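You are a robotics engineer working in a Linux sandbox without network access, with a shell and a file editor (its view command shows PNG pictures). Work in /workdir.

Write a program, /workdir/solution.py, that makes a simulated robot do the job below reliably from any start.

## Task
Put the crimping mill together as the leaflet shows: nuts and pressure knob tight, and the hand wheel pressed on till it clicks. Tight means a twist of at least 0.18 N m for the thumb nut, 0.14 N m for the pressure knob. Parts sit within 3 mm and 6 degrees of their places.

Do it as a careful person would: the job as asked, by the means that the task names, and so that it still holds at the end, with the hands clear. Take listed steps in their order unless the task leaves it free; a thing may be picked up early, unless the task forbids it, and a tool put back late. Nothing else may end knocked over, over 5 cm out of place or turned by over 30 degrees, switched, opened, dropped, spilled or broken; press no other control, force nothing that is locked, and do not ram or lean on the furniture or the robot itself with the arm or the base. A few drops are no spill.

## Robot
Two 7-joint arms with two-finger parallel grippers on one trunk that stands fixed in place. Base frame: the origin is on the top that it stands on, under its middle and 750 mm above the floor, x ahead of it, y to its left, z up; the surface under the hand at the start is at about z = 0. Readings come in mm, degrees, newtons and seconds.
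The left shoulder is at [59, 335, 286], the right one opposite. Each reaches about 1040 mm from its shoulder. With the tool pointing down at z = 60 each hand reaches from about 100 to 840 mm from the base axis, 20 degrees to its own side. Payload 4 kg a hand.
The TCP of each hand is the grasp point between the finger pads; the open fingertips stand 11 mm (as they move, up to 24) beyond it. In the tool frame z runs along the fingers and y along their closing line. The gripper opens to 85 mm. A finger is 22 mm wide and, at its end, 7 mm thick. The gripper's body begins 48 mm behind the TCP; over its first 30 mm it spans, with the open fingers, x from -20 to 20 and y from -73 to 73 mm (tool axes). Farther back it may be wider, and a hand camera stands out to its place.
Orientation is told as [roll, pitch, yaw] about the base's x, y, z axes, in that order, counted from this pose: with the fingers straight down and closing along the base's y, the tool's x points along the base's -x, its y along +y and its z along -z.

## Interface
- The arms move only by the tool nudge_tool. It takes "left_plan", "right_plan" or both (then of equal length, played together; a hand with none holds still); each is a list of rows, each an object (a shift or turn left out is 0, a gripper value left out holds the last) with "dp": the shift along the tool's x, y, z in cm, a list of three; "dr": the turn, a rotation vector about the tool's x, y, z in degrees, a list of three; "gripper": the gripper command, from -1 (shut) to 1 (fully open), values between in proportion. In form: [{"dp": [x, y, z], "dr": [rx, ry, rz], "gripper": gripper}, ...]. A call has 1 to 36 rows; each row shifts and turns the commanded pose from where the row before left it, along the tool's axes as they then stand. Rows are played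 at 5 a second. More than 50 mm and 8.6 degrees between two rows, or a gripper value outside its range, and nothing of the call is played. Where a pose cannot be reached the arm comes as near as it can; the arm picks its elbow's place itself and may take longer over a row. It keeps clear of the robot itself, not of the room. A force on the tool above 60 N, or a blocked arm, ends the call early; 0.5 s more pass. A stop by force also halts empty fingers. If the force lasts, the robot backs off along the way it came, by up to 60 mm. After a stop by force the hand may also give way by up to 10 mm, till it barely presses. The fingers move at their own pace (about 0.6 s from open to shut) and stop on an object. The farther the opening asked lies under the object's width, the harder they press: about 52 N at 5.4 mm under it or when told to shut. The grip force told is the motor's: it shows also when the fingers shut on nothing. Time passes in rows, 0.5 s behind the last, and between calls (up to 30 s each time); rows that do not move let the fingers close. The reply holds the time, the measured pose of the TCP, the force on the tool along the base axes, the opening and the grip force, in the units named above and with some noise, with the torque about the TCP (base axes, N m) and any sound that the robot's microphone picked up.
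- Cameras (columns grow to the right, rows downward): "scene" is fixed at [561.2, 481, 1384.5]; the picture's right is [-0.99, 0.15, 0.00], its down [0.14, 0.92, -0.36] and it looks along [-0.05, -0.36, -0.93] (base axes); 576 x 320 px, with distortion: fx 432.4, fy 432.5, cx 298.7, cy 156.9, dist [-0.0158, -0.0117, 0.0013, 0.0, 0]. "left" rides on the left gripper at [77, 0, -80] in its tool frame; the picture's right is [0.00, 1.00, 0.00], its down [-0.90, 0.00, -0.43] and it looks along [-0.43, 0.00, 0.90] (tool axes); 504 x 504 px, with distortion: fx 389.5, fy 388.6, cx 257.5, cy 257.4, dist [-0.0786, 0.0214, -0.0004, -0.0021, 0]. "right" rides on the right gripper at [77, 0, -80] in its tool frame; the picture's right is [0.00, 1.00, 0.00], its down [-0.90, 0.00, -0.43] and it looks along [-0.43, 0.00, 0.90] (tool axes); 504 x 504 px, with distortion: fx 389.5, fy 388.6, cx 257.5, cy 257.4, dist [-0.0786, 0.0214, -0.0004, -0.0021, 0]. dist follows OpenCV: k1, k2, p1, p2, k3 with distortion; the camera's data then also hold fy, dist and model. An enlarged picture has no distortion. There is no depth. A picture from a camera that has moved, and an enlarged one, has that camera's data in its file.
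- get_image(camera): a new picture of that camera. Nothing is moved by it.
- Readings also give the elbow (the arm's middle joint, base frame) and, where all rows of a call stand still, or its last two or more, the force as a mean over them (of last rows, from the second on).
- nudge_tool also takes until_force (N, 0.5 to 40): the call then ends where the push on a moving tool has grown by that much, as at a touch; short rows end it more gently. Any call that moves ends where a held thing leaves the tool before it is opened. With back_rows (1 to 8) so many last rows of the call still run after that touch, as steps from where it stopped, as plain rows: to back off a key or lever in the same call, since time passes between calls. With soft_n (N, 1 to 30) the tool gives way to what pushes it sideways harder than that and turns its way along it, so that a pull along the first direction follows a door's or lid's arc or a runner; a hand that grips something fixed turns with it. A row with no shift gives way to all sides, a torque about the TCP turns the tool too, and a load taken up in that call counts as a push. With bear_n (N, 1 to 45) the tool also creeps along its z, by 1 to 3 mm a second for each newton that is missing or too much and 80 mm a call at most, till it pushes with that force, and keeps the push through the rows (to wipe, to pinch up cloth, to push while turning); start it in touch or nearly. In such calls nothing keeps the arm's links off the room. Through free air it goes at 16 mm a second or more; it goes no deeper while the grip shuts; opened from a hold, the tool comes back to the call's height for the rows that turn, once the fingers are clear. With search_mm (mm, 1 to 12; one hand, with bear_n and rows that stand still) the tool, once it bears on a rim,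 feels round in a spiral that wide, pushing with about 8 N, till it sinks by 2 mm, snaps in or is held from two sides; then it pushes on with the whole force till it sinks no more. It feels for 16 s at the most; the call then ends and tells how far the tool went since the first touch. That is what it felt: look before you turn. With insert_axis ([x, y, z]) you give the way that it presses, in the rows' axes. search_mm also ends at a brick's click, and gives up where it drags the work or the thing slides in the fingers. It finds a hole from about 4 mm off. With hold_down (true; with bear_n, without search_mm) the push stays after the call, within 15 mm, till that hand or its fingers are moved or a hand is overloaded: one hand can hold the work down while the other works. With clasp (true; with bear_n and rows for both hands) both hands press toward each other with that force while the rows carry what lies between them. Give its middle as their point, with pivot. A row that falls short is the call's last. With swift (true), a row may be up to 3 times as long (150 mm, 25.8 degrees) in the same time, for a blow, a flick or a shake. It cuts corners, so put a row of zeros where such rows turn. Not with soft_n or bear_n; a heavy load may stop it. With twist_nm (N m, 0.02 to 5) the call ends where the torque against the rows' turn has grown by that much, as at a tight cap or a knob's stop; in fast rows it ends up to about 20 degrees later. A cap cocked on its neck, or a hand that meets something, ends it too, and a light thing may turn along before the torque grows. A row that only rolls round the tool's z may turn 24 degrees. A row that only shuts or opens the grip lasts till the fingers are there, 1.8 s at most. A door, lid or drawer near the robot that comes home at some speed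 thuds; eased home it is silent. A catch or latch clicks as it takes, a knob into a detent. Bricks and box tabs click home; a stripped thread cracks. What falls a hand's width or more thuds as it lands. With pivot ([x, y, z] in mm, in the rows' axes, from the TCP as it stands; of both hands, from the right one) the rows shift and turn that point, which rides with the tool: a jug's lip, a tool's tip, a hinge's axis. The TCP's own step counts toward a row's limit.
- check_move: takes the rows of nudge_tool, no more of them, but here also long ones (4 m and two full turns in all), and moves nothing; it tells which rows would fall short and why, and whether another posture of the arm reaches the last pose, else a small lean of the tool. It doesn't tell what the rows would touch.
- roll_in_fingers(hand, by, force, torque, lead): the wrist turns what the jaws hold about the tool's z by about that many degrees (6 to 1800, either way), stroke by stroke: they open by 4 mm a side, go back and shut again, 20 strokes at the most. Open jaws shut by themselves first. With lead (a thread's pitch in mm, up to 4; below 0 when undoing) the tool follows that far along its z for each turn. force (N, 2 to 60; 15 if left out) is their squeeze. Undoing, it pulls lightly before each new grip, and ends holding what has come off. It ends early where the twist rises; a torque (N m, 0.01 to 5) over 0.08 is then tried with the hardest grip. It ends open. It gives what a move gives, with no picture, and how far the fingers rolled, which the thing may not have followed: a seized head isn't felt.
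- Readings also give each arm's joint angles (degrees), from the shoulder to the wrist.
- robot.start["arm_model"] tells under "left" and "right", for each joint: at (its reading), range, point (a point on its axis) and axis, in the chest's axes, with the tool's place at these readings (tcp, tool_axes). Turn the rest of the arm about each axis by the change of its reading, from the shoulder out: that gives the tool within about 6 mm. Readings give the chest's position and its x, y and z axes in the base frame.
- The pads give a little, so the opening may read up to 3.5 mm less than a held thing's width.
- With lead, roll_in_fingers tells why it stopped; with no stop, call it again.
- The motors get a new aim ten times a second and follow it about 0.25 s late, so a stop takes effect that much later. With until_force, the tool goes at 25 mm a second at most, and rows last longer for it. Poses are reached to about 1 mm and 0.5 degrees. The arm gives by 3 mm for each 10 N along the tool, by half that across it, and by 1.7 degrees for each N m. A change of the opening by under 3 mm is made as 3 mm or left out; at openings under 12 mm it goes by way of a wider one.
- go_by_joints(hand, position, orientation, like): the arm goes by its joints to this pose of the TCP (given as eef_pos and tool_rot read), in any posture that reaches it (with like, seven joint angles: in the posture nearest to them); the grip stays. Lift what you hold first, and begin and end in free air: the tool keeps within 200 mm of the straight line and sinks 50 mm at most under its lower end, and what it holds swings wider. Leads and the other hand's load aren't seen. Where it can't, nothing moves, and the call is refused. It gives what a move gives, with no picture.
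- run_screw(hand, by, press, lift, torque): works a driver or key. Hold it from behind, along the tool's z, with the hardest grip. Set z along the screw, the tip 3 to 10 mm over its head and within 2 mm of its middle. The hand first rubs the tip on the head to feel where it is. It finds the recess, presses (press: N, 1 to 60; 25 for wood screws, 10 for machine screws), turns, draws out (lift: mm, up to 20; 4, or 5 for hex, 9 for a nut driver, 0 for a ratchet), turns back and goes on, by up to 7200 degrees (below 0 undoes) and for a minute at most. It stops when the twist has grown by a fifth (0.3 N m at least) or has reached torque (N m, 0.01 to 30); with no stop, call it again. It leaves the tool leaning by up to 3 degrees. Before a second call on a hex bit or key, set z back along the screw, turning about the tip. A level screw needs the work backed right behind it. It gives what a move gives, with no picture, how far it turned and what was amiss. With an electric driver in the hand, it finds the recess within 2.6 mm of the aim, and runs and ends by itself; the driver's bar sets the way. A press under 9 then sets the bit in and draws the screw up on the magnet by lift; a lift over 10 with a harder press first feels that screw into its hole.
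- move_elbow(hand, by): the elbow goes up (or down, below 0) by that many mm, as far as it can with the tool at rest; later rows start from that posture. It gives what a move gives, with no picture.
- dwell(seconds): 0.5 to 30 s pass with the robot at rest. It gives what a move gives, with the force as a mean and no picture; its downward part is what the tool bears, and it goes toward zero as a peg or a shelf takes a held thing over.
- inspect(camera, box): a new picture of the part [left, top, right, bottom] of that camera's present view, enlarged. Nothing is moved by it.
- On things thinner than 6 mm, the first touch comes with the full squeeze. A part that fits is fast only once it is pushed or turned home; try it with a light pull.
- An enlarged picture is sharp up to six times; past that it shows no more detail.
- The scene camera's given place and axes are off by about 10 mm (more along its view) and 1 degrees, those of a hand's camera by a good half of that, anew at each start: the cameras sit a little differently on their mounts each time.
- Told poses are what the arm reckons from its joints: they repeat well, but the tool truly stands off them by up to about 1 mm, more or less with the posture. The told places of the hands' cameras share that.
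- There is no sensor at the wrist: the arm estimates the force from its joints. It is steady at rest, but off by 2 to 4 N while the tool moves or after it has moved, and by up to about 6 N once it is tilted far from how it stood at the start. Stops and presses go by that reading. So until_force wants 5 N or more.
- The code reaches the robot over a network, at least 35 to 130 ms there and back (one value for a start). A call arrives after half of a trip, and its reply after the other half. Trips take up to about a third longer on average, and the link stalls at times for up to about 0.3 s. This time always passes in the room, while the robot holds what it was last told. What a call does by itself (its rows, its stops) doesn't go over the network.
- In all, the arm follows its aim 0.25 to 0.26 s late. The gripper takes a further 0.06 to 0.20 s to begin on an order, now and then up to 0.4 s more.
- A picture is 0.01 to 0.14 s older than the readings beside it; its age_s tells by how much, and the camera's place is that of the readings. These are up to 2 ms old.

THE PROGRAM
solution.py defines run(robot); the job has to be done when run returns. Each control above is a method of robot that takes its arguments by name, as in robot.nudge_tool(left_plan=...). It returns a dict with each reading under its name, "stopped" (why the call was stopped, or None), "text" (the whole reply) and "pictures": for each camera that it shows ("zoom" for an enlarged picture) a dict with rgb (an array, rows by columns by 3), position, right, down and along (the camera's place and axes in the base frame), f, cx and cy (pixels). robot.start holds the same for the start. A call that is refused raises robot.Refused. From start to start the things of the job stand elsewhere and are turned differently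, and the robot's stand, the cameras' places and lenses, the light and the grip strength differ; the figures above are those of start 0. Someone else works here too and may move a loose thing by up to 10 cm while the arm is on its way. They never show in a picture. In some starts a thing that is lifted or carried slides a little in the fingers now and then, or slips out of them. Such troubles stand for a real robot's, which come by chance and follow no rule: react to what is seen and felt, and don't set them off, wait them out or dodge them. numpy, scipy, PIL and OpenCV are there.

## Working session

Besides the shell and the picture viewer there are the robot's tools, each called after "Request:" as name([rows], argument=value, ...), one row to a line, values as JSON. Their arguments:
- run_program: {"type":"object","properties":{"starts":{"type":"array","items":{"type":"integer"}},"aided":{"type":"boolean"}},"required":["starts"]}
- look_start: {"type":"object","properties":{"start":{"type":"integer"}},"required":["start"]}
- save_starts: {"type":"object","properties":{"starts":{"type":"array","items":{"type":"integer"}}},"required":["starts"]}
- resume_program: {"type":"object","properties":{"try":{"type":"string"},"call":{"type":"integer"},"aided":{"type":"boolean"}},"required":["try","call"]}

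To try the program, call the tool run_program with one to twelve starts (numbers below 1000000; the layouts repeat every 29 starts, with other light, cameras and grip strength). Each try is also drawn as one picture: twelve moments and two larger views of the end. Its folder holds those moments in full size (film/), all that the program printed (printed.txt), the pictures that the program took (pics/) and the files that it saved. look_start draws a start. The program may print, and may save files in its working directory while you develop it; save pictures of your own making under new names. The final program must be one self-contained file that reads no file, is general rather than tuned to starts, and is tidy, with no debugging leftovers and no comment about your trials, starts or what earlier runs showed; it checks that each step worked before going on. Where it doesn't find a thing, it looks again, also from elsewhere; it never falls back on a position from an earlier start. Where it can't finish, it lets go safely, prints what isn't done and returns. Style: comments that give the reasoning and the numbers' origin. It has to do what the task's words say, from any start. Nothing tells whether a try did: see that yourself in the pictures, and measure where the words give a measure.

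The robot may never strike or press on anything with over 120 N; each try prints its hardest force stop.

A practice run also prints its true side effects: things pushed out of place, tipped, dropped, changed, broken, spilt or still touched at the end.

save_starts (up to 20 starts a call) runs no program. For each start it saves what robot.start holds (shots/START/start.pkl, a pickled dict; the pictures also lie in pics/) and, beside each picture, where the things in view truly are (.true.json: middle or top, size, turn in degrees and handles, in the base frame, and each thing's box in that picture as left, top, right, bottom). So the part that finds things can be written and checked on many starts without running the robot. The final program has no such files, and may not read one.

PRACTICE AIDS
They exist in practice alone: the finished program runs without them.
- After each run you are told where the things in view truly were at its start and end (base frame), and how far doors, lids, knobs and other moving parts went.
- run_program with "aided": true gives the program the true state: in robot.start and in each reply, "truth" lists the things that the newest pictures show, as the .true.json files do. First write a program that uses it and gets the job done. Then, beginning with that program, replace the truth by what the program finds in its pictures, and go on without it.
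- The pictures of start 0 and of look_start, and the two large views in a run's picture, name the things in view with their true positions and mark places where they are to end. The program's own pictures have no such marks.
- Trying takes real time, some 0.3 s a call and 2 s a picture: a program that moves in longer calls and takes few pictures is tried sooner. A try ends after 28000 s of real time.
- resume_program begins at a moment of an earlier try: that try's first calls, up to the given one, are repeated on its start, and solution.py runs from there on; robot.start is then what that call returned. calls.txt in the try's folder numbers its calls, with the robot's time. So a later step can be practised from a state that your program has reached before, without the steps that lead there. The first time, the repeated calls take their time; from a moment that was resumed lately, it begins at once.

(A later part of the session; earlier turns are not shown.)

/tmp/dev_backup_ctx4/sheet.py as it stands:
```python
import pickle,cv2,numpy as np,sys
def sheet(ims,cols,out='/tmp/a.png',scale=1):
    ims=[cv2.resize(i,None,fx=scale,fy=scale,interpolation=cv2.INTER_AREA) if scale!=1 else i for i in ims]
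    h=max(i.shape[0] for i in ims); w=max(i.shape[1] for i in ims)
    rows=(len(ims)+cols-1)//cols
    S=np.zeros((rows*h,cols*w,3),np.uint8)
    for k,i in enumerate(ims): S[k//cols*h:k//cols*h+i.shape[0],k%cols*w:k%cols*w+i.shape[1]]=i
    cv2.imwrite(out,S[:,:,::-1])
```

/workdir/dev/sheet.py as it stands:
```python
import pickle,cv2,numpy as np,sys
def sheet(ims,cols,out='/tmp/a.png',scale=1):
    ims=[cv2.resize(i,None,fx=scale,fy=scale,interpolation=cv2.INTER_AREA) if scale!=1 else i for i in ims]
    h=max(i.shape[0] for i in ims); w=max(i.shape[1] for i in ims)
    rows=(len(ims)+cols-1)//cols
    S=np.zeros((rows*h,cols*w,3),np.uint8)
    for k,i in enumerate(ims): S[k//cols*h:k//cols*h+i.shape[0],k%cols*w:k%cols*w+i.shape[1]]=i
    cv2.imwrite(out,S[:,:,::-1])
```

```bash
cd /workdir/runs/027_start2; grep -v '^      #' log.txt | grep -vE '^   (frame True|inserted)' | cut -c1-170 | head -230
```

```text
   recognise frame 0.80 [473.83 -14.08   7.36]
   mount right [ 1.2  -0.84  7.2   0.1  -0.61 -0.06] frame [477.81 -13.22  -0.21   0.     0.    19.41]
   leaflet [263.97 -95.85   0.     0.     0.   134.  ]
   leaflet [ 312.01 -128.41    0.      0.      0.    136.  ]
   leaflet fit [ 299.5  -142.63   -0.04    0.57    1.04  134.82] 0.5145325589472126
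   mount right [ 1.01 -1.34  7.64  0.05 -0.57 -0.13] frame [478.41 -13.62  -0.85   0.     0.    19.49]
   mount left [ 1.56  1.87  7.78 -0.33 -0.1   0.72] frame [476.68 -14.07  -0.55   0.     0.    19.62]
   recognise tray 0.89 [249.88 170.25  -1.41]
   recognise tray 0.44 [221.71 170.05   0.  ]
   recognise tray 0.97 [ 666.34 -259.02   -0.47]
   recognise tray 0.87 [ 662.08 -256.49    0.9 ]
   read upper roller merit 0.63 at [ 569.9 -318.2   23.4] tilt 3
   read upper roller merit 0.54 at [ 569.9 -318.2   22.7] tilt 2
   read upper roller merit 0.49 at [ 567.7 -320.7   19.3] tilt 1
   read lower roller merit 0.64 at [ 613.7 -266.3   24.1] tilt 0
   read lower roller merit 0.26 at [ 720.8 -284.3   18.9] tilt 0
   read lower roller merit 0.25 at [ 685.1 -251.5   18.5] tilt 0
   read paper guide merit 0.91 at [ 724.  -299.7   13.8] tilt 0
   read paper guide merit 0.81 at [ 795.9 -341.8    3. ] tilt 90
   read paper guide merit 0.59 at [ 792.7 -344.     9.3] tilt 1
   read low bearing merit 0.94 at [ 677.6 -117.9   10.7] tilt 0
   read low bearing merit 0.84 at [ 747.3 -203.    10.4] tilt 0
   read top bearing merit 0.84 at [ 768.2 -239.1   12.9] tilt 0
   read top bearing merit 0.79 at [ 712.2 -258.5   12.7] tilt 0
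   read top bearing merit 0.39 at [ 628.8 -296.6   21.1] tilt 20
   read middle bearing merit 0.91 at [ 729.6 -164.2   18.3] tilt 0
   read middle bearing merit 0.84 at [ 673.4 -184.8   18.1] tilt 0
   read middle bearing merit 0.21 at [565.   -2.   24.1] tilt 24
   recognise tray 0.68 [342.26 274.7    1.49]
   recognise tray 0.36 [288.61 252.65   2.42]
   recognise tray 0.51 [ 810.89 -149.14    1.09]
   recognise tray 0.38 [ 751.78 -178.76    1.48]
   recognise tray 0.00 [689.43 197.38   0.  ]
   read hand wheel merit 0.21 at [ 776.4 -328.3   29. ] tilt 1
   read hand wheel merit 0.16 at [ 759.8 -338.7   29.9] tilt 0
   read hand wheel merit 0.31 at [ 779.9 -320.1   29.8] tilt 0
   read hand wheel merit 0.34 at [342.5 143.4  20.1] tilt 25
   read hand wheel merit 0.32 at [339.9 145.5  19.3] tilt 25
   read hand wheel merit 0.30 at [284.5  88.7  21.7] tilt 7
   read hand wheel merit 0.24 at [1011.4 -424.5   22.7] tilt 22
   read hand wheel merit 0.28 at [ 775.8 -324.    29.7] tilt 0
   read hand wheel merit 0.24 at [1125.9 -311.4   20.3] tilt 22
   read hand wheel merit 0.22 at [ 901.1 -214.    25.9] tilt 7
   read hand wheel merit 0.21 at [ 565.  -362.3   30.3] tilt 0
   read hand wheel merit 0.20 at [ 492.2 -257.1   20.5] tilt 39
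   read hand wheel merit 0.24 at [ 574.3 -353.3   34.2] tilt 5
   read hand wheel merit 0.49 at [ 609.9 -281.6   24.6] tilt 24
   read hand wheel merit 0.23 at [ 578.3 -364.6   34.1] tilt 3
   read hand wheel merit 0.24 at [ 543.2 -323.8   30.9] tilt 0
   read hand wheel merit 0.25 at [ 776.1 -338.    27. ] tilt 7
   read hand wheel merit 0.21 at [ 773.7 -319.6   30. ] tilt 0
   read hand wheel merit 0.21 at [1006.9 -493.    17.8] tilt 25
   read hand wheel merit 0.24 at [419.4 208.1  21.9] tilt 7
   read hand wheel merit 0.28 at [657.8  41.2  20.2] tilt 28
   read hand wheel merit 0.31 at [420.7 192.1  19.3] tilt 24
   read hand wheel merit 0.47 at [128.5 145.4  30.1] tilt 0
   read hand wheel merit 0.26 at [276.8  13.5  20.3] tilt 28
   read hand wheel merit 0.21 at [256.4 344.6  10.7] tilt 63
   read hand wheel merit 0.69 at [117.8 158.4  30.8] tilt 1
   read hand wheel merit 0.37 at [ 82.4 -47.8  22.1] tilt 7
   read hand wheel merit 0.47 at [ 71.2 -55.5  22. ] tilt 7
   sought hand wheel
   front -160.38105434102548
== feed table at call 230 t 577.4 real 909 cpu 412
   read feed table merit 0.25 at [ 720.2 -351.1   25. ] tilt 179
   read feed table merit 0.20 at [ 590.7 -175.5   27.2] tilt 75
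   read feed table merit 0.18 at [ 810.5 -339.1   17.7] tilt 171
   read feed table merit 0.68 at [311.1 179.5  20.5] tilt 1
   read feed table merit 0.32 at [316.6 209.   20.9] tilt 79
   read feed table merit 0.27 at [314.9 182.6  22.1] tilt 2
   sought feed table
   read feed table merit 0.90 at [314.  173.8  24.5] tilt 0 moved [-6.18  2.34  4.06  0.35  0.61  0.39]
   plan feed table  right cost 0.0 drop 0.0 tilt 0 lean 0 hold 1.00
   load True firm 0.92 n 376 slid 0.92 moved [ 0.32  0.08  0.08 -0.01 -0.01  0.08]
   load True firm 0.92 n 376 slid 0.92 moved [-0.03  0.03 -0.02 -0.02 -0.02 -0.02]
   seat feed table off [-0.22  0.37 -0.02 -0.06  0.01 -0.03] [(0.94, 420, 5.1), (0.49, 416, 6.3), (0.37, 414, 10.0), (0.18, 422, 15.9)]
== delivery table at call 270 t 668.1 real 1004 cpu 437
   read delivery table merit 0.23 at [ 901.2 -476.9   19.7] tilt 180
   read delivery table merit 0.20 at [ 905.7 -429.    19.6] tilt 0
   read delivery table merit 0.24 at [ 909.4 -468.1   20.3] tilt 77
   read delivery table merit 0.56 at [357.3 227.6  19.8] tilt 0
   read delivery table merit 0.31 at [366.8 198.8  25.1] tilt 2
   read delivery table merit 0.26 at [386.2 199.6  17.7] tilt 2
   read delivery table merit 0.18 at [1093.8 -319.    20.3] tilt 77
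   read delivery table merit 0.20 at [1152.4 -259.7   21.9] tilt 77
   read delivery table merit 0.17 at [1015.3 -397.5   20.5] tilt 76
   read delivery table merit 0.28 at [ 974.  -196.5   23.1] tilt 74
   read delivery table merit 0.28 at [ 996.5 -213.7   19.3] tilt 2
   read delivery table merit 0.20 at [ 972.9 -238.6   19.6] tilt 0
   read delivery table merit 0.09 at [ 784.9 -594.2   19.8] tilt 78
   read delivery table merit 0.07 at [ 791.6 -525.5   19.4] tilt 77
   read delivery table merit 0.22 at [1007.8 -558.8   19.6] tilt 0
   read delivery table merit 0.28 at [1048.3 -550.8   19.6] tilt 0
   read delivery table merit 0.21 at [1027.9 -483.1   19.7] tilt 1
   read delivery table merit 0.22 at [359.9 203.4  20.6] tilt 76
   read delivery table merit 0.22 at [353.2 224.4  19.7] tilt 0
   read delivery table merit 0.14 at [856.5  89.4  19.7] tilt 0
   read delivery table merit 0.74 at [359.2 223.7  24.8] tilt 2
   read delivery table merit 0.44 at [366.4 216.8  24.7] tilt 0
   read delivery table merit 0.43 at [357.9 256.4  24.8] tilt 0
   sought delivery table
   read delivery table merit 0.94 at [358.8 223.8  24.4] tilt 0 moved [ 0.96  0.47 -0.38  0.76 -1.55 -0.35]
   plan delivery table  left cost 0.3 drop 0.0 tilt 0 lean 0 hold 1.00
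   load True firm 0.29 n 184 slid 0.95 moved [ 0.3  -0.28  5.46 -0.18  0.   -0.14]
   load True firm 0.96 n 190 slid 0.96 moved [-0.01 -0.02  0.01 -0.07 -0.   -0.  ]
   seat delivery table off [ 0.17 -0.02 -0.27 -0.22  0.06  0.06] [(0.98, 280, 5.3), (0.98, 278, 5.4), (0.44, 252, 11.5), (0.28, 244, 16.2)]
== paper guide at call 382 t 786.8 real 1162 cpu 471
   read paper guide merit 0.86 at [ 724.1 -300.4   14.5] tilt 0 moved [-0.72  0.04  0.75 -0.54 -0.36 -0.11]
   plan paper guide  right cost 0.4 drop 0.0 tilt 0 lean 0 hold 0.90
   load True firm 0.83 n 140 slid 0.89 moved [-0.35  0.12  0.32 -0.06  0.43 -0.23]
   load True firm 0.90 n 138 slid 0.88 moved [ 0.02  0.02  0.15  0.04 -0.04  0.03]
   seat paper guide off [ 0.4   0.75  0.06 -1.6   0.11 -0.25] [(0.98, 245, 49.9), (0.96, 246, 50.1), (0.93, 246, 50.3)]
== paper guide at call 404 t 821.9 real 1201 cpu 475
   read paper guide merit 0.69 at [ 795.5 -341.7    2.6] tilt 91 moved [ 0.37 -0.32 -0.38 -0.04  1.05  0.11]
   plan paper guide PARK [ 530.   -130.      3.02] right cost 16.8 drop 0.0 tilt 9 lean 10 hold 0.68
   load True firm 0.68 n 259 slid 0.84 moved [-3.   -0.12  1.36  0.08  3.95 -0.01]
   read paper guide merit 0.71 at [ 529.8 -131.5    4.7] tilt 92 moved [-3.54 -0.06  1.68 -0.    1.82 -0.14]
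   plan paper guide PARK [ 435.   -185.      9.02] right cost 9.4 drop 0.0 tilt 52 lean 40 hold 0.66
   load True firm 0.79 n 256 slid 0.85 moved [ 0.28  0.06  0.26  0.01 -1.42 -0.07]
   read paper guide merit 0.78 at [ 434.8 -183.7    8.7] tilt 1 moved [ 0.89 -0.11 -0.8  -0.53 -0.17  0.22]
   plan paper guide  right cost 0.2 drop 2.4 tilt 1 lean 0 hold 1.00
   load True firm 0.80 n 240 slid 0.80 moved [ 0.69 -0.14  0.72 -0.09 -2.43  0.19]
   load True firm 0.80 n 240 slid 0.79 moved [ 0.02  0.01 -0.01  0.01  0.06  0.  ]
   seat paper guide off [ 0.19 -0.26 -1.38 -0.49  2.08  0.04] [(0.86, 206, 48.4), (0.86, 206, 48.6), (0.28, 332, 58.0)]
== low bearing at call 457 t 911.1 real 1301 cpu 487
   read low bearing merit 0.80 at [ 677.3 -118.2   10. ] tilt 0 moved [  0.26   0.32  -0.68   0.14   0.02 179.98]
   plan low bearing  right cost 1.0 drop 12.7 tilt 0 lean 0 hold 0.85
   load True firm 0.96 n 279 slid 0.95 moved [-0.11  0.13 -0.36  0.14 -0.08 -0.13]
   load True firm 0.98 n 278 slid 0.98 moved [ 0.03  0.01 -0.01 -0.   -0.1  -0.01]
   seat low bearing off [-0.1   0.09  0.39 -0.38  0.23  0.19] [(0.4, 47, 27.2), (0.35, 46, 29.2), (0.32, 56, 33.0), (0.32, 71, 38.2), (0.25, 74, 40.9), (0.2, 73, 44.5), (
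== low bearing at call 481 t 945.0 real 1352 cpu 492
   read low bearing merit 0.77 at [ 746.6 -203.2   10.1] tilt 0 moved [-0.66  0.38 -0.33  0.34  0.1   0.03]
   plan low bearing  right cost 1.4 drop 0.0 tilt 5 lean 5 hold 0.79
   load True firm 0.97 n 284 slid 0.97 moved [ 0.14  0.08  0.13 -0.11  0.07  0.18]
   load True firm 0.98 n 274 slid 0.98 moved [ 0.03  0.02 -0.    0.01 -0.08 -0.03]
   seat low bearing off [-0.03 -0.46  0.53  0.19 -0.16  0.11] [(0.37, 24, 27.7), (0.32, 24, 31.4), (0.3, 28, 35.2), (0.24, 22, 38.9), (0.19, 22, 41.7), (0.05, 40, 45.0), 
== lower roller at call 508 t 982.0 real 1405 cpu 498
   read lower roller merit 0.76 at [ 613.4 -266.6   22.5] tilt 1 moved [-0.06  0.52 -1.59  0.03 -0.84 -0.06]
   plan lower roller  right cost 0.3 drop 10.0 tilt 1 lean 0 hold 1.00
   load True firm 0.55 n 510 slid 0.54 moved [-0.29  0.12 -0.85 -0.    0.75 -0.01]
   load True firm 0.54 n 512 slid 0.56 moved [-0.07  0.05 -0.17 -0.    0.24 -0.02]
   seat lower roller off [-0.53  0.55 -2.14 -0.   -0.78 -0.19] [(0.7, 556, 31.1), (0.4, 596, 34.0), (0.31, 610, 38.0), (0.3, 612, 42.4), (0.27, 614, 44.5), (0.2, 602, 49.
== middle bearing at call 529 t 1011.1 real 1446 cpu 502
   read middle bearing merit 0.92 at [ 673.6 -185.1   18.2] tilt 0 moved [-0.33  0.01  0.16  0.12  0.41 -0.19]
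   plan middle bearing  right cost 0.1 drop 3.0 tilt 0 lean 0 hold 1.00
   load True firm 0.90 n 383 slid 0.91 moved [-0.3   0.19 -0.39  0.32  0.05  0.18]
   load True firm 0.90 n 382 slid 0.90 moved [ 0.03 -0.03  0.01 -0.03 -0.04 -0.01]
   load True firm 0.88 n 383 slid 0.88 moved [-0.01 -0.02  0.01 -0.04  0.01 -0.01]
   seat middle bearing off [ 0.33 -0.21  0.43  0.01 -1.35  0.21] [(0.37, 100, 47.0), (0.37, 102, 47.2), (0.27, 146, 52.7), (0.26, 162, 55.2), (0.44, 204, 60.6), (0.18, 24
== middle bearing at call 555 t 1043.0 real 1498 cpu 507
   read middle bearing merit 0.88 at [ 729.5 -164.4   18. ] tilt 0 moved [-0.12  0.13 -0.25  0.34 -0.28 -0.42]
   plan middle bearing  right cost 0.5 drop 3.0 tilt 5 lean 5 hold 1.00
   load True firm 0.53 n 388 slid 0.89 moved [-0.59  0.11  3.37 -0.02  1.24  0.11]
   load True firm 0.88 n 382 slid 0.88 moved [ 0.   -0.01  0.03 -0.02 -0.04 -0.01]
   seat middle bearing off [-0.16  0.23  0.72 -0.32 -0.06  0.55] [(0.37, 182, 47.8), (0.37, 184, 48.0), (0.28, 204, 50.6), (0.19, 204, 57.2), (0.18, 222, 60.4), (0.18, 22
== upper roller at call 578 t 1076.1 real 1549 cpu 512
   read upper roller merit 0.78 at [ 570.4 -318.8   23.9] tilt 0 moved [-0.84  0.03  0.55 -2.39 -0.64 -0.06]
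   plan upper roller  right cost 0.0 drop 0.0 tilt 0 lean 0 hold 1.00
   load True firm 0.52 n 480 slid 0.55 moved [-0.06  0.24 -0.07  0.    0.21  0.09]
   load True firm 0.50 n 482 slid 0.52 moved [ 0.06 -0.04 -0.08 -0.   -0.18 -0.04]
   seat upper roller off [ 0.2  -0.   -0.04 -0.    0.16  0.21] [(0.71, 452, 60.4), (0.66, 452, 61.2), (0.63, 474, 61.7), (0.42, 456, 66.2), (0.24, 474, 70.3), (0.18, 476,
== top bearing at call 598 t 1103.1 real 1583 cpu 515
   read top bearing merit 0.90 at [ 712.1 -258.9   13.2] tilt 0 moved [-0.25  0.36  0.44 -0.18 -0.26 -0.17]
   plan top bearing  right cost 0.4 drop 7.0 tilt 0 lean 0 hold 0.95
   load True firm 0.88 n 254 slid 0.88 moved [-0.11  0.05 -0.2  -0.13 -0.12  0.07]
   load True firm 0.82 n 253 slid 0.82 moved [-0.02 -0.01 -0.01  0.    0.03  0.02]
   seat top bearing off [-0.03  0.07  0.02  0.16  0.08  0.13] [(0.99, 182, 69.8), (0.97, 204, 70.1), (0.61, 176, 75.0), (0.55, 190, 77.0), (0.37, 272, 82.0), (0.2, 282, 8
== top bearing at call 618 t 1130.3 real 1624 cpu 519
   read top bearing merit 0.67 at [ 768.2 -239.3   13.2] tilt 0 moved [-0.18  0.16  0.29  0.04 -0.27 -0.26]
   plan top bearing  right cost 1.4 drop 7.0 tilt 5 lean 5 hold 0.92
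   load True firm 0.85 n 262 slid 0.85 moved [-0.06  0.06 -0.25 -0.15 -0.18 -0.02]
   load True firm 0.84 n 255 slid 0.85 moved [ 0.01  0.   -0.03  0.02 -0.04  0.02]
   seat top bearing off [-0.19  0.06  0.11  0.29  0.12 -0.63] [(0.94, 182, 70.1), (0.91, 196, 70.4), (0.85, 202, 71.2), (0.56, 226, 78.8), (0.43, 254, 82.7), (0.27, 280, 
== pressure bar at call 638 t 1157.0 real 1661 cpu 521
   read pressure bar merit 0.29 at [ 700.8 -403.8   11.8] tilt 84
   read pressure bar merit 0.38 at [ 804.  -293.6    6.4] tilt 0
   read pressure bar merit 0.30 at [ 629.3 -107.5   13.6] tilt 90
   read pressure bar merit 0.36 at [ 519.4 -199.4   12.3] tilt 89
   read pressure bar merit 0.39 at [282.1  38.    3. ] tilt 0
   read pressure bar merit 0.35 at [ 638.7 -107.7    8. ] tilt 8
   read pressure bar merit 0.43 at [ 813.  -285.8    8.9] tilt 0
   read pressure bar merit 0.33 at [ 814.7 -300.5   13. ] tilt 90
   read pressure bar merit 0.32 at [ 770.4 -342.7   12. ] tilt 85
   read pressure bar merit 0.39 at [ 815.3 -194.1   14.6] tilt 87
   read pressure bar merit 0.38 at [ 782.4 -155.9   14.8] tilt 87
   read pressure bar merit 0.41 at [ 757.  -123.7   22. ] tilt 85
   read pressure bar merit 0.35 at [ 535.  -343.6   18.7] tilt 89
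   read pressure bar merit 0.40 at [ 545.5 -354.8   14.3] tilt 90
   read pressure bar merit 0.36 at [ 563.3 -168.6   16.4] tilt 88
   read pressure bar merit 0.46 at [ 512.4 -318.3   15.3] tilt 90
   read pressure bar merit 0.27 at [ 593.9 -403.7   14.9] tilt 87
   read pressure bar merit 0.31 at [ 699.1 -406.4   13.3] tilt 85
   read pressure bar merit 0.41 at [ 809.5 -290.1    7.9] tilt 6
   read pressure bar merit 0.41 at [ 781.6 -318.4    4.6] tilt 5
   read pressure bar merit 0.41 at [ 714.8 -389.1   13.3] tilt 89
   read pressure bar merit 0.33 at [801.4 -19.5  13.1] tilt 90
   read pressure bar merit 0.34 at [788.9 -37.5  13.1] tilt 90
   read pressure bar merit 0.37 at [429.9 160.3   1.3] tilt 1
   read pressure bar merit 0.73 at [258.5 121.8  17.5] tilt 1
   read pressure bar merit 0.73 at [258.4 121.9  17.5] tilt 1
   read pressure bar merit 0.37 at [406.7 135.5   8. ] tilt 9
   sought pressure bar
   read pressure bar merit 0.97 at [259.3 121.9  17.4] tilt 0 moved [-0.58 -0.58 -0.08 -1.3  -0.03 -0.24]
   plan pressure bar  right cost 0.0 drop 0.0 tilt 0 lean 0 hold 1.00
   load True firm 0.86 n 325 slid 0.82 moved [-0.04 -0.03 -0.81  0.06  0.67  0.02]
   load True firm 0.86 n 325 slid 0.91 moved [ 0.03 -0.01 -0.05 -0.03  0.09 -0.  ]
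   load True firm 0.82 n 326 slid 0.80 moved [-0.    0.05 -0.29 -0.06 -0.36 -0.06]
   seat pressure bar off [-0.23 -0.11 -0.21 -0.39  0.24 -0.11] [(0.74, 346, 83.0), (0.78, 302, 84.6), (0.83, 308, 86.0), (0.8, 282, 92.3), (0.79, 282, 92.4), (0.84, 716, 
== yoke at call 759 t 1301.0 real 1869 cpu 569
   read yoke merit 0.38 at [225.4  49.6   8.6] tilt 3
   read yoke merit 0.35 at [215.9   3.6  18.4] tilt 4
   read yoke merit 0.44 at [214.9  62.6  17.9] tilt 0
   read yoke merit 0.94 at [207.7  66.8  17.6] tilt 0
   read yoke merit 0.93 at [207.7  66.8  17.6] tilt 0
   read yoke merit 0.21 at [268.7  40.5   4.7] tilt 4
   sought yoke
!! Trying again: the right hand was stopped on its way: stopped in row 19 (right hand): the force on the tool passed its limit at 89 N (the readings are from after the st
== yoke at call 858 t 1393.7 real 2009 cpu 588
   read yoke merit 0.38 at [211.6  75.8  17.6] tilt 0 moved [ 3.13 -9.27  0.02 -0.03 -0.37  6.06]
!! Trying again: the yoke isn't seen where it lay.
== yoke at call 866 t 1404.2 real 2020 cpu 589
   read yoke merit 0.95 at [221.1  90.1  17.5] tilt 0
   read yoke merit 0.35 at [210.2  67.4  27.5] tilt 93
   read yoke merit 0.31 at [162.3  81.8  17.9] tilt 0
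   sought yoke
   read yoke merit 0.98 at [221.   90.1  17.5] tilt 0 moved [ 0.13  0.08  0.09  0.14  0.03 -0.02]
   plan yoke  left cost 0.8 drop 0.0 tilt 10 lean 10 hold 1.00
   load True firm 0.91 n 322 slid 0.91 moved [-0.29 -0.13  0.02  0.08 -0.13 -0.1 ]
   load True firm 0.91 n 322 slid 0.92 moved [ 0.    0.01  0.02  0.13  0.03 -0.03]
   seat yoke off [ 0.04  0.3  -0.03 -0.06 -0.03 -0.1 ] [(0.88, 366, 93.4), (0.9, 364, 93.5), (0.22, 344, 100.1), (0.19, 302, 104.5), (0.13, 296, 107.8), (0.11, 278, 111.8
```

View /workdir/runs/027_start2/film.png

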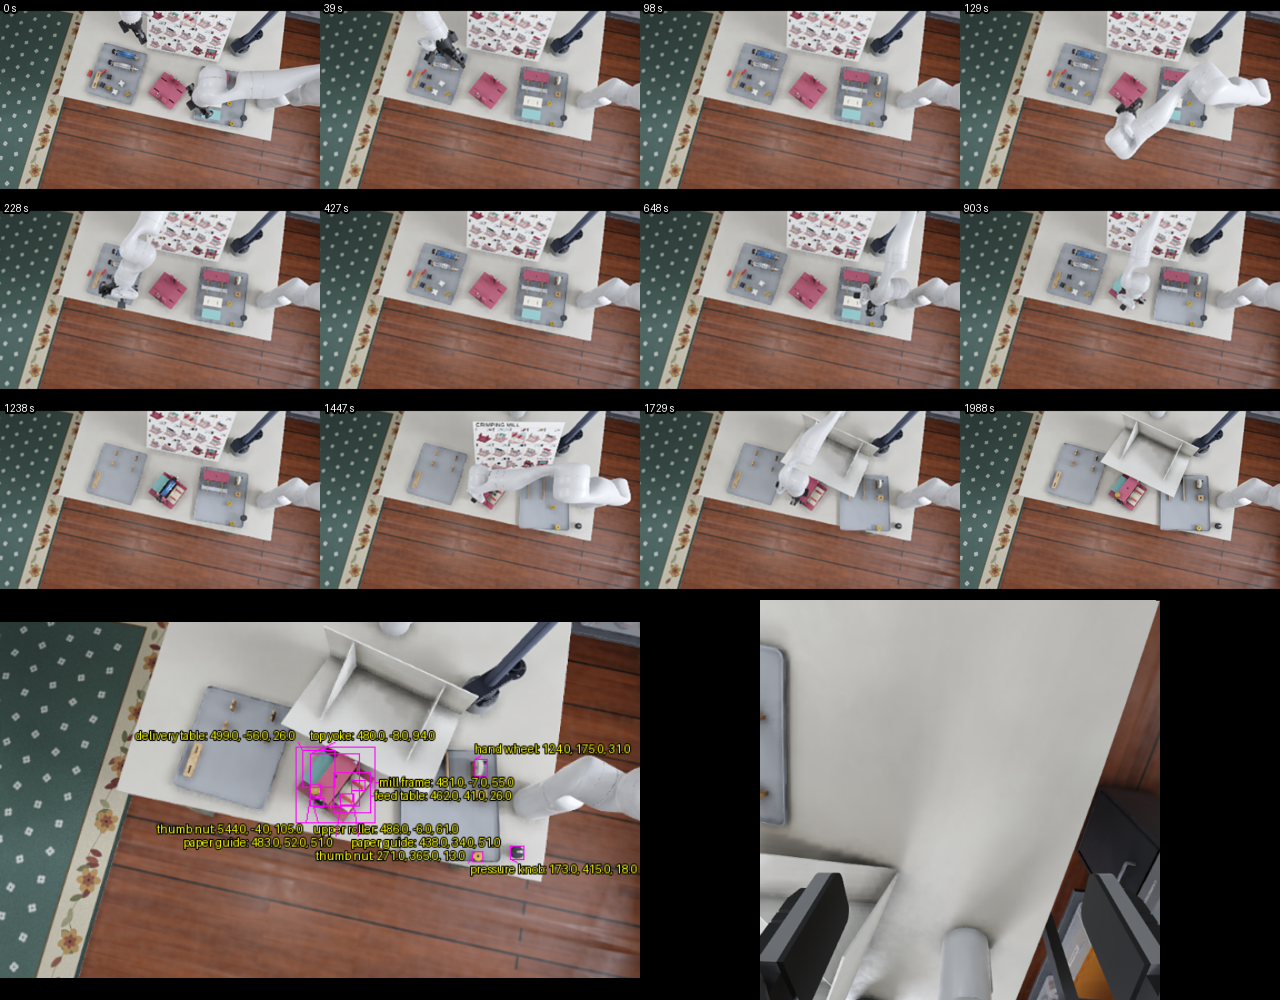

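```bash
cd /workdir/runs/027_start2; ls *.jpg | head -12; grep -v '^      #' log.txt | grep -vE '^   (frame True|inserted)' | cut -c1-200 | tail -n +231 | head -70; sed -n '/== yoke at call 759/,/== yoke at call 866/p' log.txt | tail -22 | cut -c1-330
```

```text
s0027_leaf.jpg
s0037_leaf.jpg
s0092_tray.jpg
s0254_examfeedtable.jpg
s0262_load.jpg
s0265_load.jpg
s0270_seatfeedtable.jpg
s0366_examdeliverytable.jpg
s0374_load.jpg
s0377_load.jpg
s0382_seatdeliverytable.jpg
s0388_exampaperguide.jpg
== thumb nut at call 898 t 1448.7 real 2078 cpu 598
   read thumb nut merit 0.28 at [ 363.6 -169.4   12.3] tilt 90
   read thumb nut merit 0.14 at [ 366.4 -139.2   13.4] tilt 87
   read thumb nut merit 0.30 at [ 956.5 -498.1   15.6] tilt 111
   read thumb nut merit 0.15 at [1033.8 -448.4    9.4] tilt 44
   read thumb nut merit 0.15 at [ 858.2 -497.2    9.2] tilt 44
   read thumb nut merit 0.27 at [ 797.4 -256.5   14.3] tilt 44
   read thumb nut merit 0.15 at [ 894.3 -198.    12.4] tilt 87
   read thumb nut merit 0.13 at [ 944.2 -147.3    9.3] tilt 44
   read thumb nut merit 0.23 at [ 359.4 -133.3   17.7] tilt 75
   read thumb nut merit 0.23 at [ 629.1 -734.8   12.2] tilt 90
   read thumb nut merit 0.14 at [ 753.9 -596.5    8.8] tilt 88
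   read thumb nut merit 0.14 at [ 683.2 -666.5   12.2] tilt 90
   read thumb nut merit 0.25 at [ 772.5 -699.2   19.2] tilt 111
   read thumb nut merit 0.19 at [ 776.1 -684.4   12.1] tilt 90
   read thumb nut merit 0.24 at [ 771.  -700.    19.7] tilt 111
   read thumb nut merit 0.31 at [802.2   3.7  12.2] tilt 90
   read thumb nut merit 0.26 at [851.   54.4   9.4] tilt 44
   read thumb nut merit 0.31 at [802.1   3.8  12.2] tilt 90
   read thumb nut merit 0.76 at [273.4 357.9  13.3] tilt 6
   read thumb nut merit 0.76 at [233.2 258.   12.8] tilt 9
   sought thumb nut
!! Trying again: the right hand was stopped on its way: stopped in row 24 (right hand): the force on the tool passed its limit at 70 N (the readings are from after the stop); the commanded pose is now
== thumb nut at call 999 t 1562.2 real 2237 cpu 631
   read thumb nut merit 0.73 at [233.7 263.7  10.9] tilt 2 moved [ -3.8   -3.58  -2.24   5.53  -8.41 149.85]
   plan thumb nut  right cost 0.8 drop 0.0 tilt 2 lean 0 hold 1.00
   load True firm 0.92 n 195 slid 0.93 moved [-0.21  0.09  0.23  0.11  0.79 -0.  ]
   load True firm 0.93 n 194 slid 0.92 moved [ 0.   -0.03 -0.04 -0.16 -0.09  0.  ]
   seat thumb nut off [ 0.06  0.1  -0.13  0.26 -0.24  0.  ] [(0.88, 266, 96.9), (0.88, 266, 97.0), (0.19, 266, 105.3), (0.19, 266, 106.0), (0.09, 266, 112.6)]
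== thumb nut at call 1024 t 1771.8 real 2750 cpu 635
   read thumb nut merit 0.59 at [270.1 365.1  11. ] tilt 3 moved [  1.2   -6.81  -3.03   0.29  -8.21 165.44]
   plan thumb nut  left cost 3.3 drop 0.0 tilt 18 lean 15 hold 1.00
!! Trying again: the fingers met something on their way down to the thumb nut.
== thumb nut at call 1040 t 1803.7 real 2780 cpu 638
   read thumb nut merit 0.66 at [270.7 365.1  11.4] tilt 0 moved [ 0.92  0.01  0.42  0.62 -2.96 -0.  ]
   plan thumb nut  left cost 3.5 drop 0.0 tilt 15 lean 15 hold 1.00
!! Trying again: the fingers met something on their way down to the thumb nut.
== thumb nut at call 1056 t 1835.4 real 2810 cpu 640
   read thumb nut merit 0.68 at [270.7 364.9  11.5] tilt 0 moved [ 0.11 -0.16  0.04 -0.2  -0.5  -0.04]
   plan thumb nut  left cost 3.5 drop 0.0 tilt 15 lean 15 hold 1.00
!! Trying again: the fingers met something on their way down to the thumb nut.
== thumb nut at call 1072 t 1866.4 real 2840 cpu 643
   read thumb nut merit 0.70 at [270.8 365.   11.5] tilt 0 moved [ 0.04  0.08  0.06  0.11  0.1  -0.02]
   plan thumb nut  left cost 3.5 drop 0.0 tilt 15 lean 15 hold 1.00
!! Trying again: the fingers met something on their way down to the thumb nut.
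== thumb nut at call 1088 t 1897.4 real 2870 cpu 646
   read thumb nut merit 0.68 at [270.4 365.   11.1] tilt 0 moved [-0.44  0.01 -0.46  0.13  0.19 -0.04]
   plan thumb nut  left cost 3.5 drop 0.0 tilt 15 lean 15 hold 1.00
!! Trying again: the fingers met something on their way down to the thumb nut.
== thumb nut at call 1104 t 1929.0 real 2902 cpu 648
   read thumb nut merit 0.67 at [270.8 365.   11.9] tilt 0 moved [ 0.45  0.02  0.83 -0.22 -0.47 -0.01]
   plan thumb nut  left cost 3.5 drop 0.0 tilt 15 lean 15 hold 1.00
!! Trying again: the fingers met something on their way down to the thumb nut.
== thumb nut at call 1120 t 1960.3 real 2933 cpu 651
   read thumb nut merit 0.65 at [270.9 365.   12. ] tilt 0 moved [ 0.1  -0.01  0.09  0.03  0.14 -0.  ]
   plan thumb nut  left cost 3.5 drop 0.0 tilt 15 lean 15 hold 1.00
!! Stopped: the fingers met something on their way down to the thumb nut
!! missing ['thumb nut', 'pressure knob', 'hand wheel'] 1988.3 2960
   read yoke merit 0.94 at [207.7  66.8  17.6] tilt 0
   read yoke merit 0.93 at [207.7  66.8  17.6] tilt 0
   read yoke merit 0.21 at [268.7  40.5   4.7] tilt 4
   sought yoke
      #852 t=1383.3 real=7.1 nudge_ l n=11  p=[419.8, 596.0, 365.7] r=[0.1, 0.0, -143.9] F=[-0.2, 0.8, -1.5] M=[-0.21, -0.04, 0.12] w=85.3 g=0.1 
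      #853 t=1384.8 real=1.2 move_e l n=0 {'by': 300} p=[419.4, 595.4, 366.0] r=[0.1, 0.0, -143.8] F=[-0.1, 0.3, -1.0] M=[-0.09, 0.07, 0.07] w=85.3 g=0.0 ['left hand out of reach, approached as far as the arm can: row 1']
      #854 t=1389.2 real=7.7 nudge_ r n=28  p=[261.7, -152.4, 210.9] r=[0.9, 0.1, 147.0] F=[-1.4, -2.1, 3.3] M=[0.05, -0.01, 0.01] w=85.7 g=0.8 ['stops so far: 1, the hardest at 89 N', 'stopped in row 19 (right hand): the force on the tool passed its limit at 89 N (the readings are from after the stop); the commanded pose is now
!! Trying again: the right hand was stopped on its way: stopped in row 19 (right hand): the force on the tool passed its limit at 89 N (the readings are from after the stop); the commanded pose is now the measured one.
      #855 t=1390.0 real=2.5 nudge_ l n=1  p=[419.4, 595.3, 365.7] r=[0.1, 0.0, -143.9] F=[-0.1, 0.3, -1.4] M=[-0.02, 0.1, 0.05] w=85.3 g=0.0 ['stops so far: 1, the hardest at 89 N']
      #856 t=1390.9 real=2.6 nudge_ r n=1  p=[262.0, -152.6, 211.0] r=[0.8, 0.4, 147.0] F=[-0.5, -3.4, 3.5] M=[0.17, 0.04, -0.08] w=85.3 g=0.0 ['stops so far: 1, the hardest at 89 N']
      #857 t=1393.7 real=9.6 nudge_ r n=10  p=[440.3, 36.5, 309.0] r=[2.9, 29.9, 140.9] F=[-3.4, -2.4, -0.7] M=[0.29, -0.3, 0.37] w=85.3 g=0.1 ['stops so far: 1, the hardest at 89 N']
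   frame True sup 0.79 n 324 moved [-0.85 -1.01  0.22  0.07  0.02  0.43]
== yoke at call 858 t 1393.7 real 2009 cpu 588
      #859 t=1397.4 real=2.9 nudge_ r n=13  p=[162.4, 106.7, 85.6] r=[0.2, 0.4, 137.9] F=[-0.5, -2.2, 0.4] M=[0.52, -0.03, 0.14] w=85.3 g=0.1 ['stops so far: 1, the hardest at 89 N']
      #861 t=1398.8 real=1.1 nudge_ r n=3  p=[207.0, 66.5, 76.9] r=[0.2, 0.4, 137.6] F=[-2.0, 0.5, -0.1] M=[-0.01, -0.07, -0.02] w=85.3 g=0.1 ['stops so far: 1, the hardest at 89 N']
   read yoke merit 0.38 at [211.6  75.8  17.6] tilt 0 moved [ 3.13 -9.27  0.02 -0.03 -0.37  6.06]
!! Trying again: the yoke isn't seen where it lay.
      #863 t=1400.3 real=1.2 nudge_ l n=1  p=[419.5, 595.2, 365.7] r=[0.1, 0.0, -143.8] F=[-0.3, 0.2, -1.1] M=[0.01, 0.08, 0.05] w=85.3 g=0.1 ['stops so far: 1, the hardest at 89 N']
      #864 t=1401.1 real=0.7 nudge_ r n=1  p=[206.7, 66.6, 76.7] r=[0.2, 0.5, 137.6] F=[-2.0, 0.4, -0.2] M=[0.0, -0.06, 0.0] w=85.3 g=0.1 ['stops so far: 1, the hardest at 89 N']
      #865 t=1404.2 real=2.7 nudge_ r n=11  p=[442.0, 35.4, 309.6] r=[3.0, 29.8, 140.6] F=[-3.3, -2.8, -1.0] M=[0.17, -0.27, 0.47] w=85.3 g=0.1 ['stops so far: 1, the hardest at 89 N']
   frame True sup 0.77 n 307 moved [ 0.09  0.02  0.19 -0.    0.01  0.04]
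== yoke at call 866 t 1404.2 real 2020 cpu 589
```

```bash
cd /workdir/dev; cat dv.py; cat t3.py | head -60; ls ../runs/027_start2/*.pkl ../runs/027_start2/pics | head -40; ls ../runs/027_start2/pics | wc -l
```

```text
import pickle,sys,glob,time
import numpy as np, cv2
from sheet import sheet
np.set_printoptions(precision=2,suppress=True,linewidth=170)
def load(*names):
    for n in names:
        exec(compile(open(f'/workdir/dev/{n}.py').read(),n+'.py','exec'),globals())
def cam_of(p):
    C=np.eye(4); M=np.array([p['right'],p['down'],p['along']]).T
    U,_,V=np.linalg.svd(M); C[:3,:3]=U@V; C[:3,3]=p['position']; return C
def overlay(view,items,scale=1,others=()):
    im=cv2.resize(view.rgb,None,fx=scale,fy=scale,interpolation=cv2.INTER_CUBIC) if scale!=1 else view.rgb.copy()
    im=np.ascontiguousarray(im)
    for k,(sh,T) in enumerate(items):
        pts,_=view.edges_of(sh,T,others)
        for u in view.project(carry(T,pts)):
            u=(u+.5)*scale-.5
            cv2.circle(im,(int(round(u[0]*16)),int(round(u[1]*16))),14,[(0,255,0),(0,80,255),(255,255,0),(255,0,255)][k%4],-1,cv2.LINE_AA,4)
    return im
import json
def zv(f):
    j=json.load(open(f[:-4]+'.json')); rgb=np.ascontiguousarray(cv2.imread(f)[:,:,::-1])
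    told=upright(j['down'],j['along'],j['position'])
    return View(rgb,j['f'],(j['cx'],j['cy']),told,[(hand_shape(85,False),told@inverse(NOMINAL_MOUNT))])
def sv(S,k):
    d=S['views'][k]
    return View(cv2.imdecode(d['rgb'],1),d['f'],d['c'],d['camera'],[(hand_shape(85,False),d['told']@inverse(NOMINAL_MOUNT))] if k!='scene' else [])
load(*[f[:-3] for f in sorted(glob.glob('m[0-8]_*.py'))])
# offline: plan the whole job on the detections
from dv import *
import pickle
K={k.name:k for k in PARTS}
class R: pass
def make(n):
    S=pickle.load(open(f'../runs/026_start{n}/survey.pkl','rb')); r=R(); r.start=pickle.load(open(f'../shots/{n}/start.pkl','rb'))
    job=Job(r); job.frame=Thing(FRAME,S['frame'])
    det=pickle.load(open(f'/tmp/det{n}.pkl','rb'))
    job.parts=[Thing(K[name],P) for t,name,extra,P,m in det if not extra and m>0.57]
    for t,kind in ((0,YOKE_TRAY),(1,ROLLER_TRAY)):
        T=levelled(S[f'T{t}']); f=[p for p in job.parts if p.kind is CONTENTS[kind][0]]
        if f:
            T=T@turn(EZ,180*(carry(inverse(T),f[0].middle)[1]<0)); job.trays.append(Thing(kind,T))
            pass
    back=unit(np.cross(S['T1'][:3,3]-S['T0'][:3,3],EZ)); back*=-np.sign(back@S['frame'][:3,3])
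    job.leaflet=Thing(LEAFLET,levelled(S['leaflet']) if n not in (1,10,13,19) else upright(back,EZ,S['frame'][:3,3]+230*back))
    return job
def place(h,P):
    h.link.readings[f'{h.side}_eef_pos']=P[:3,3]; h.link.readings[f'{h.side}_tool_rot']=Rotation.from_matrix((P@inverse(FINGERS_DOWN))[:3,:3]).as_euler('xyz',degrees=True)
if __name__=='__main__':
  for n in map(int,sys.argv[1:]):
    print('== layout',n); job=make(n); t0=time.time()
    for h in job.hands: place(h,h.rest)
    if job.loose(WHEEL): job.choose_front()
    print('   frame',job.frame.pose[:2,3],'heading %.0f'%heading(job.frame.pose[:3,0]),[round(job.holding_pose(h,job.frame.pose)[0],1) for h in job.hands],'%.0fs'%(time.time()-t0))
    line=[]
    for k in PARTS:
        for seat in k.seats:
            for step in range(4):
                L=job.loose(k)
                if not L:
                    t=Thing(k,None); t.seat=job.free_seats(k)[0]; job.parts.append(t); job.move_frame(job.frame.pose); line.append(k.name[:5]+' ?'); break
                t,p=min(((t,job.plan(t)) for t in L),key=lambda e:e[1].cost if e[1] else 99)
                if not p:
                    line.append(f'{k.name[:5]} NONE tilt {k.tilt(t.pose):.0f} at {t.middle.round()}'); t.seat=job.free_seats(k)[0]; job.move_frame(job.frame.pose); break
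                line.append(f"{k.name[:5]}{'' if p.seat is not None else ' PARK'} {p.hand.side[0]}{p.cost:.1f}"+(f"[{k.tilt(t.pose):.0f}: {tilt_of(t.pose@p.grip):.0f}>{tilt_of(p.target@p.grip):.0f} h{p.faces.hold(p.grip):.1f}]" if p.cost>3 else ''))
                place(p.hand,shift(0,0,40)@p.target@p.grip); place(job.other(p.hand),job.other(p.hand).rest)
                if p.seat is None: t.pose=p.target; t.set_down=True
                else: t.seat=p.seat; job.move_frame(job.frame.pose); break
    print('  ','; '.join(line),'%.0fs'%(time.time()-t0),flush=True)
../runs/027_start2/state_1024.pkl
../runs/027_start2/state_1040.pkl
../runs/027_start2/state_1056.pkl
../runs/027_start2/state_1072.pkl
../runs/027_start2/state_1088.pkl
../runs/027_start2/state_1104.pkl
../runs/027_start2/state_1120.pkl
../runs/027_start2/state_230.pkl
../runs/027_start2/state_270.pkl
../runs/027_start2/state_382.pkl
../runs/027_start2/state_404.pkl
../runs/027_start2/state_457.pkl
../runs/027_start2/state_481.pkl
../runs/027_start2/state_508.pkl
../runs/027_start2/state_529.pkl
../runs/027_start2/state_555.pkl
../runs/027_start2/state_578.pkl
../runs/027_start2/state_598.pkl
../runs/027_start2/state_618.pkl
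../runs/027_start2/state_638.pkl
../runs/027_start2/state_759.pkl
../runs/027_start2/state_858.pkl
../runs/027_start2/state_866.pkl
../runs/027_start2/state_898.pkl
../runs/027_start2/state_999.pkl

../runs/027_start2/pics:
000_left.json
000_left.png
000_right.json
000_right.png
000_scene.json
000_scene.png
009_scene.json
009_scene.png
012_zoom.json
012_zoom.png
015_zoom.json
015_zoom.png
017_zoom.json
1270
```

View /workdir/runs/027_start2/s0037_leaf.jpg

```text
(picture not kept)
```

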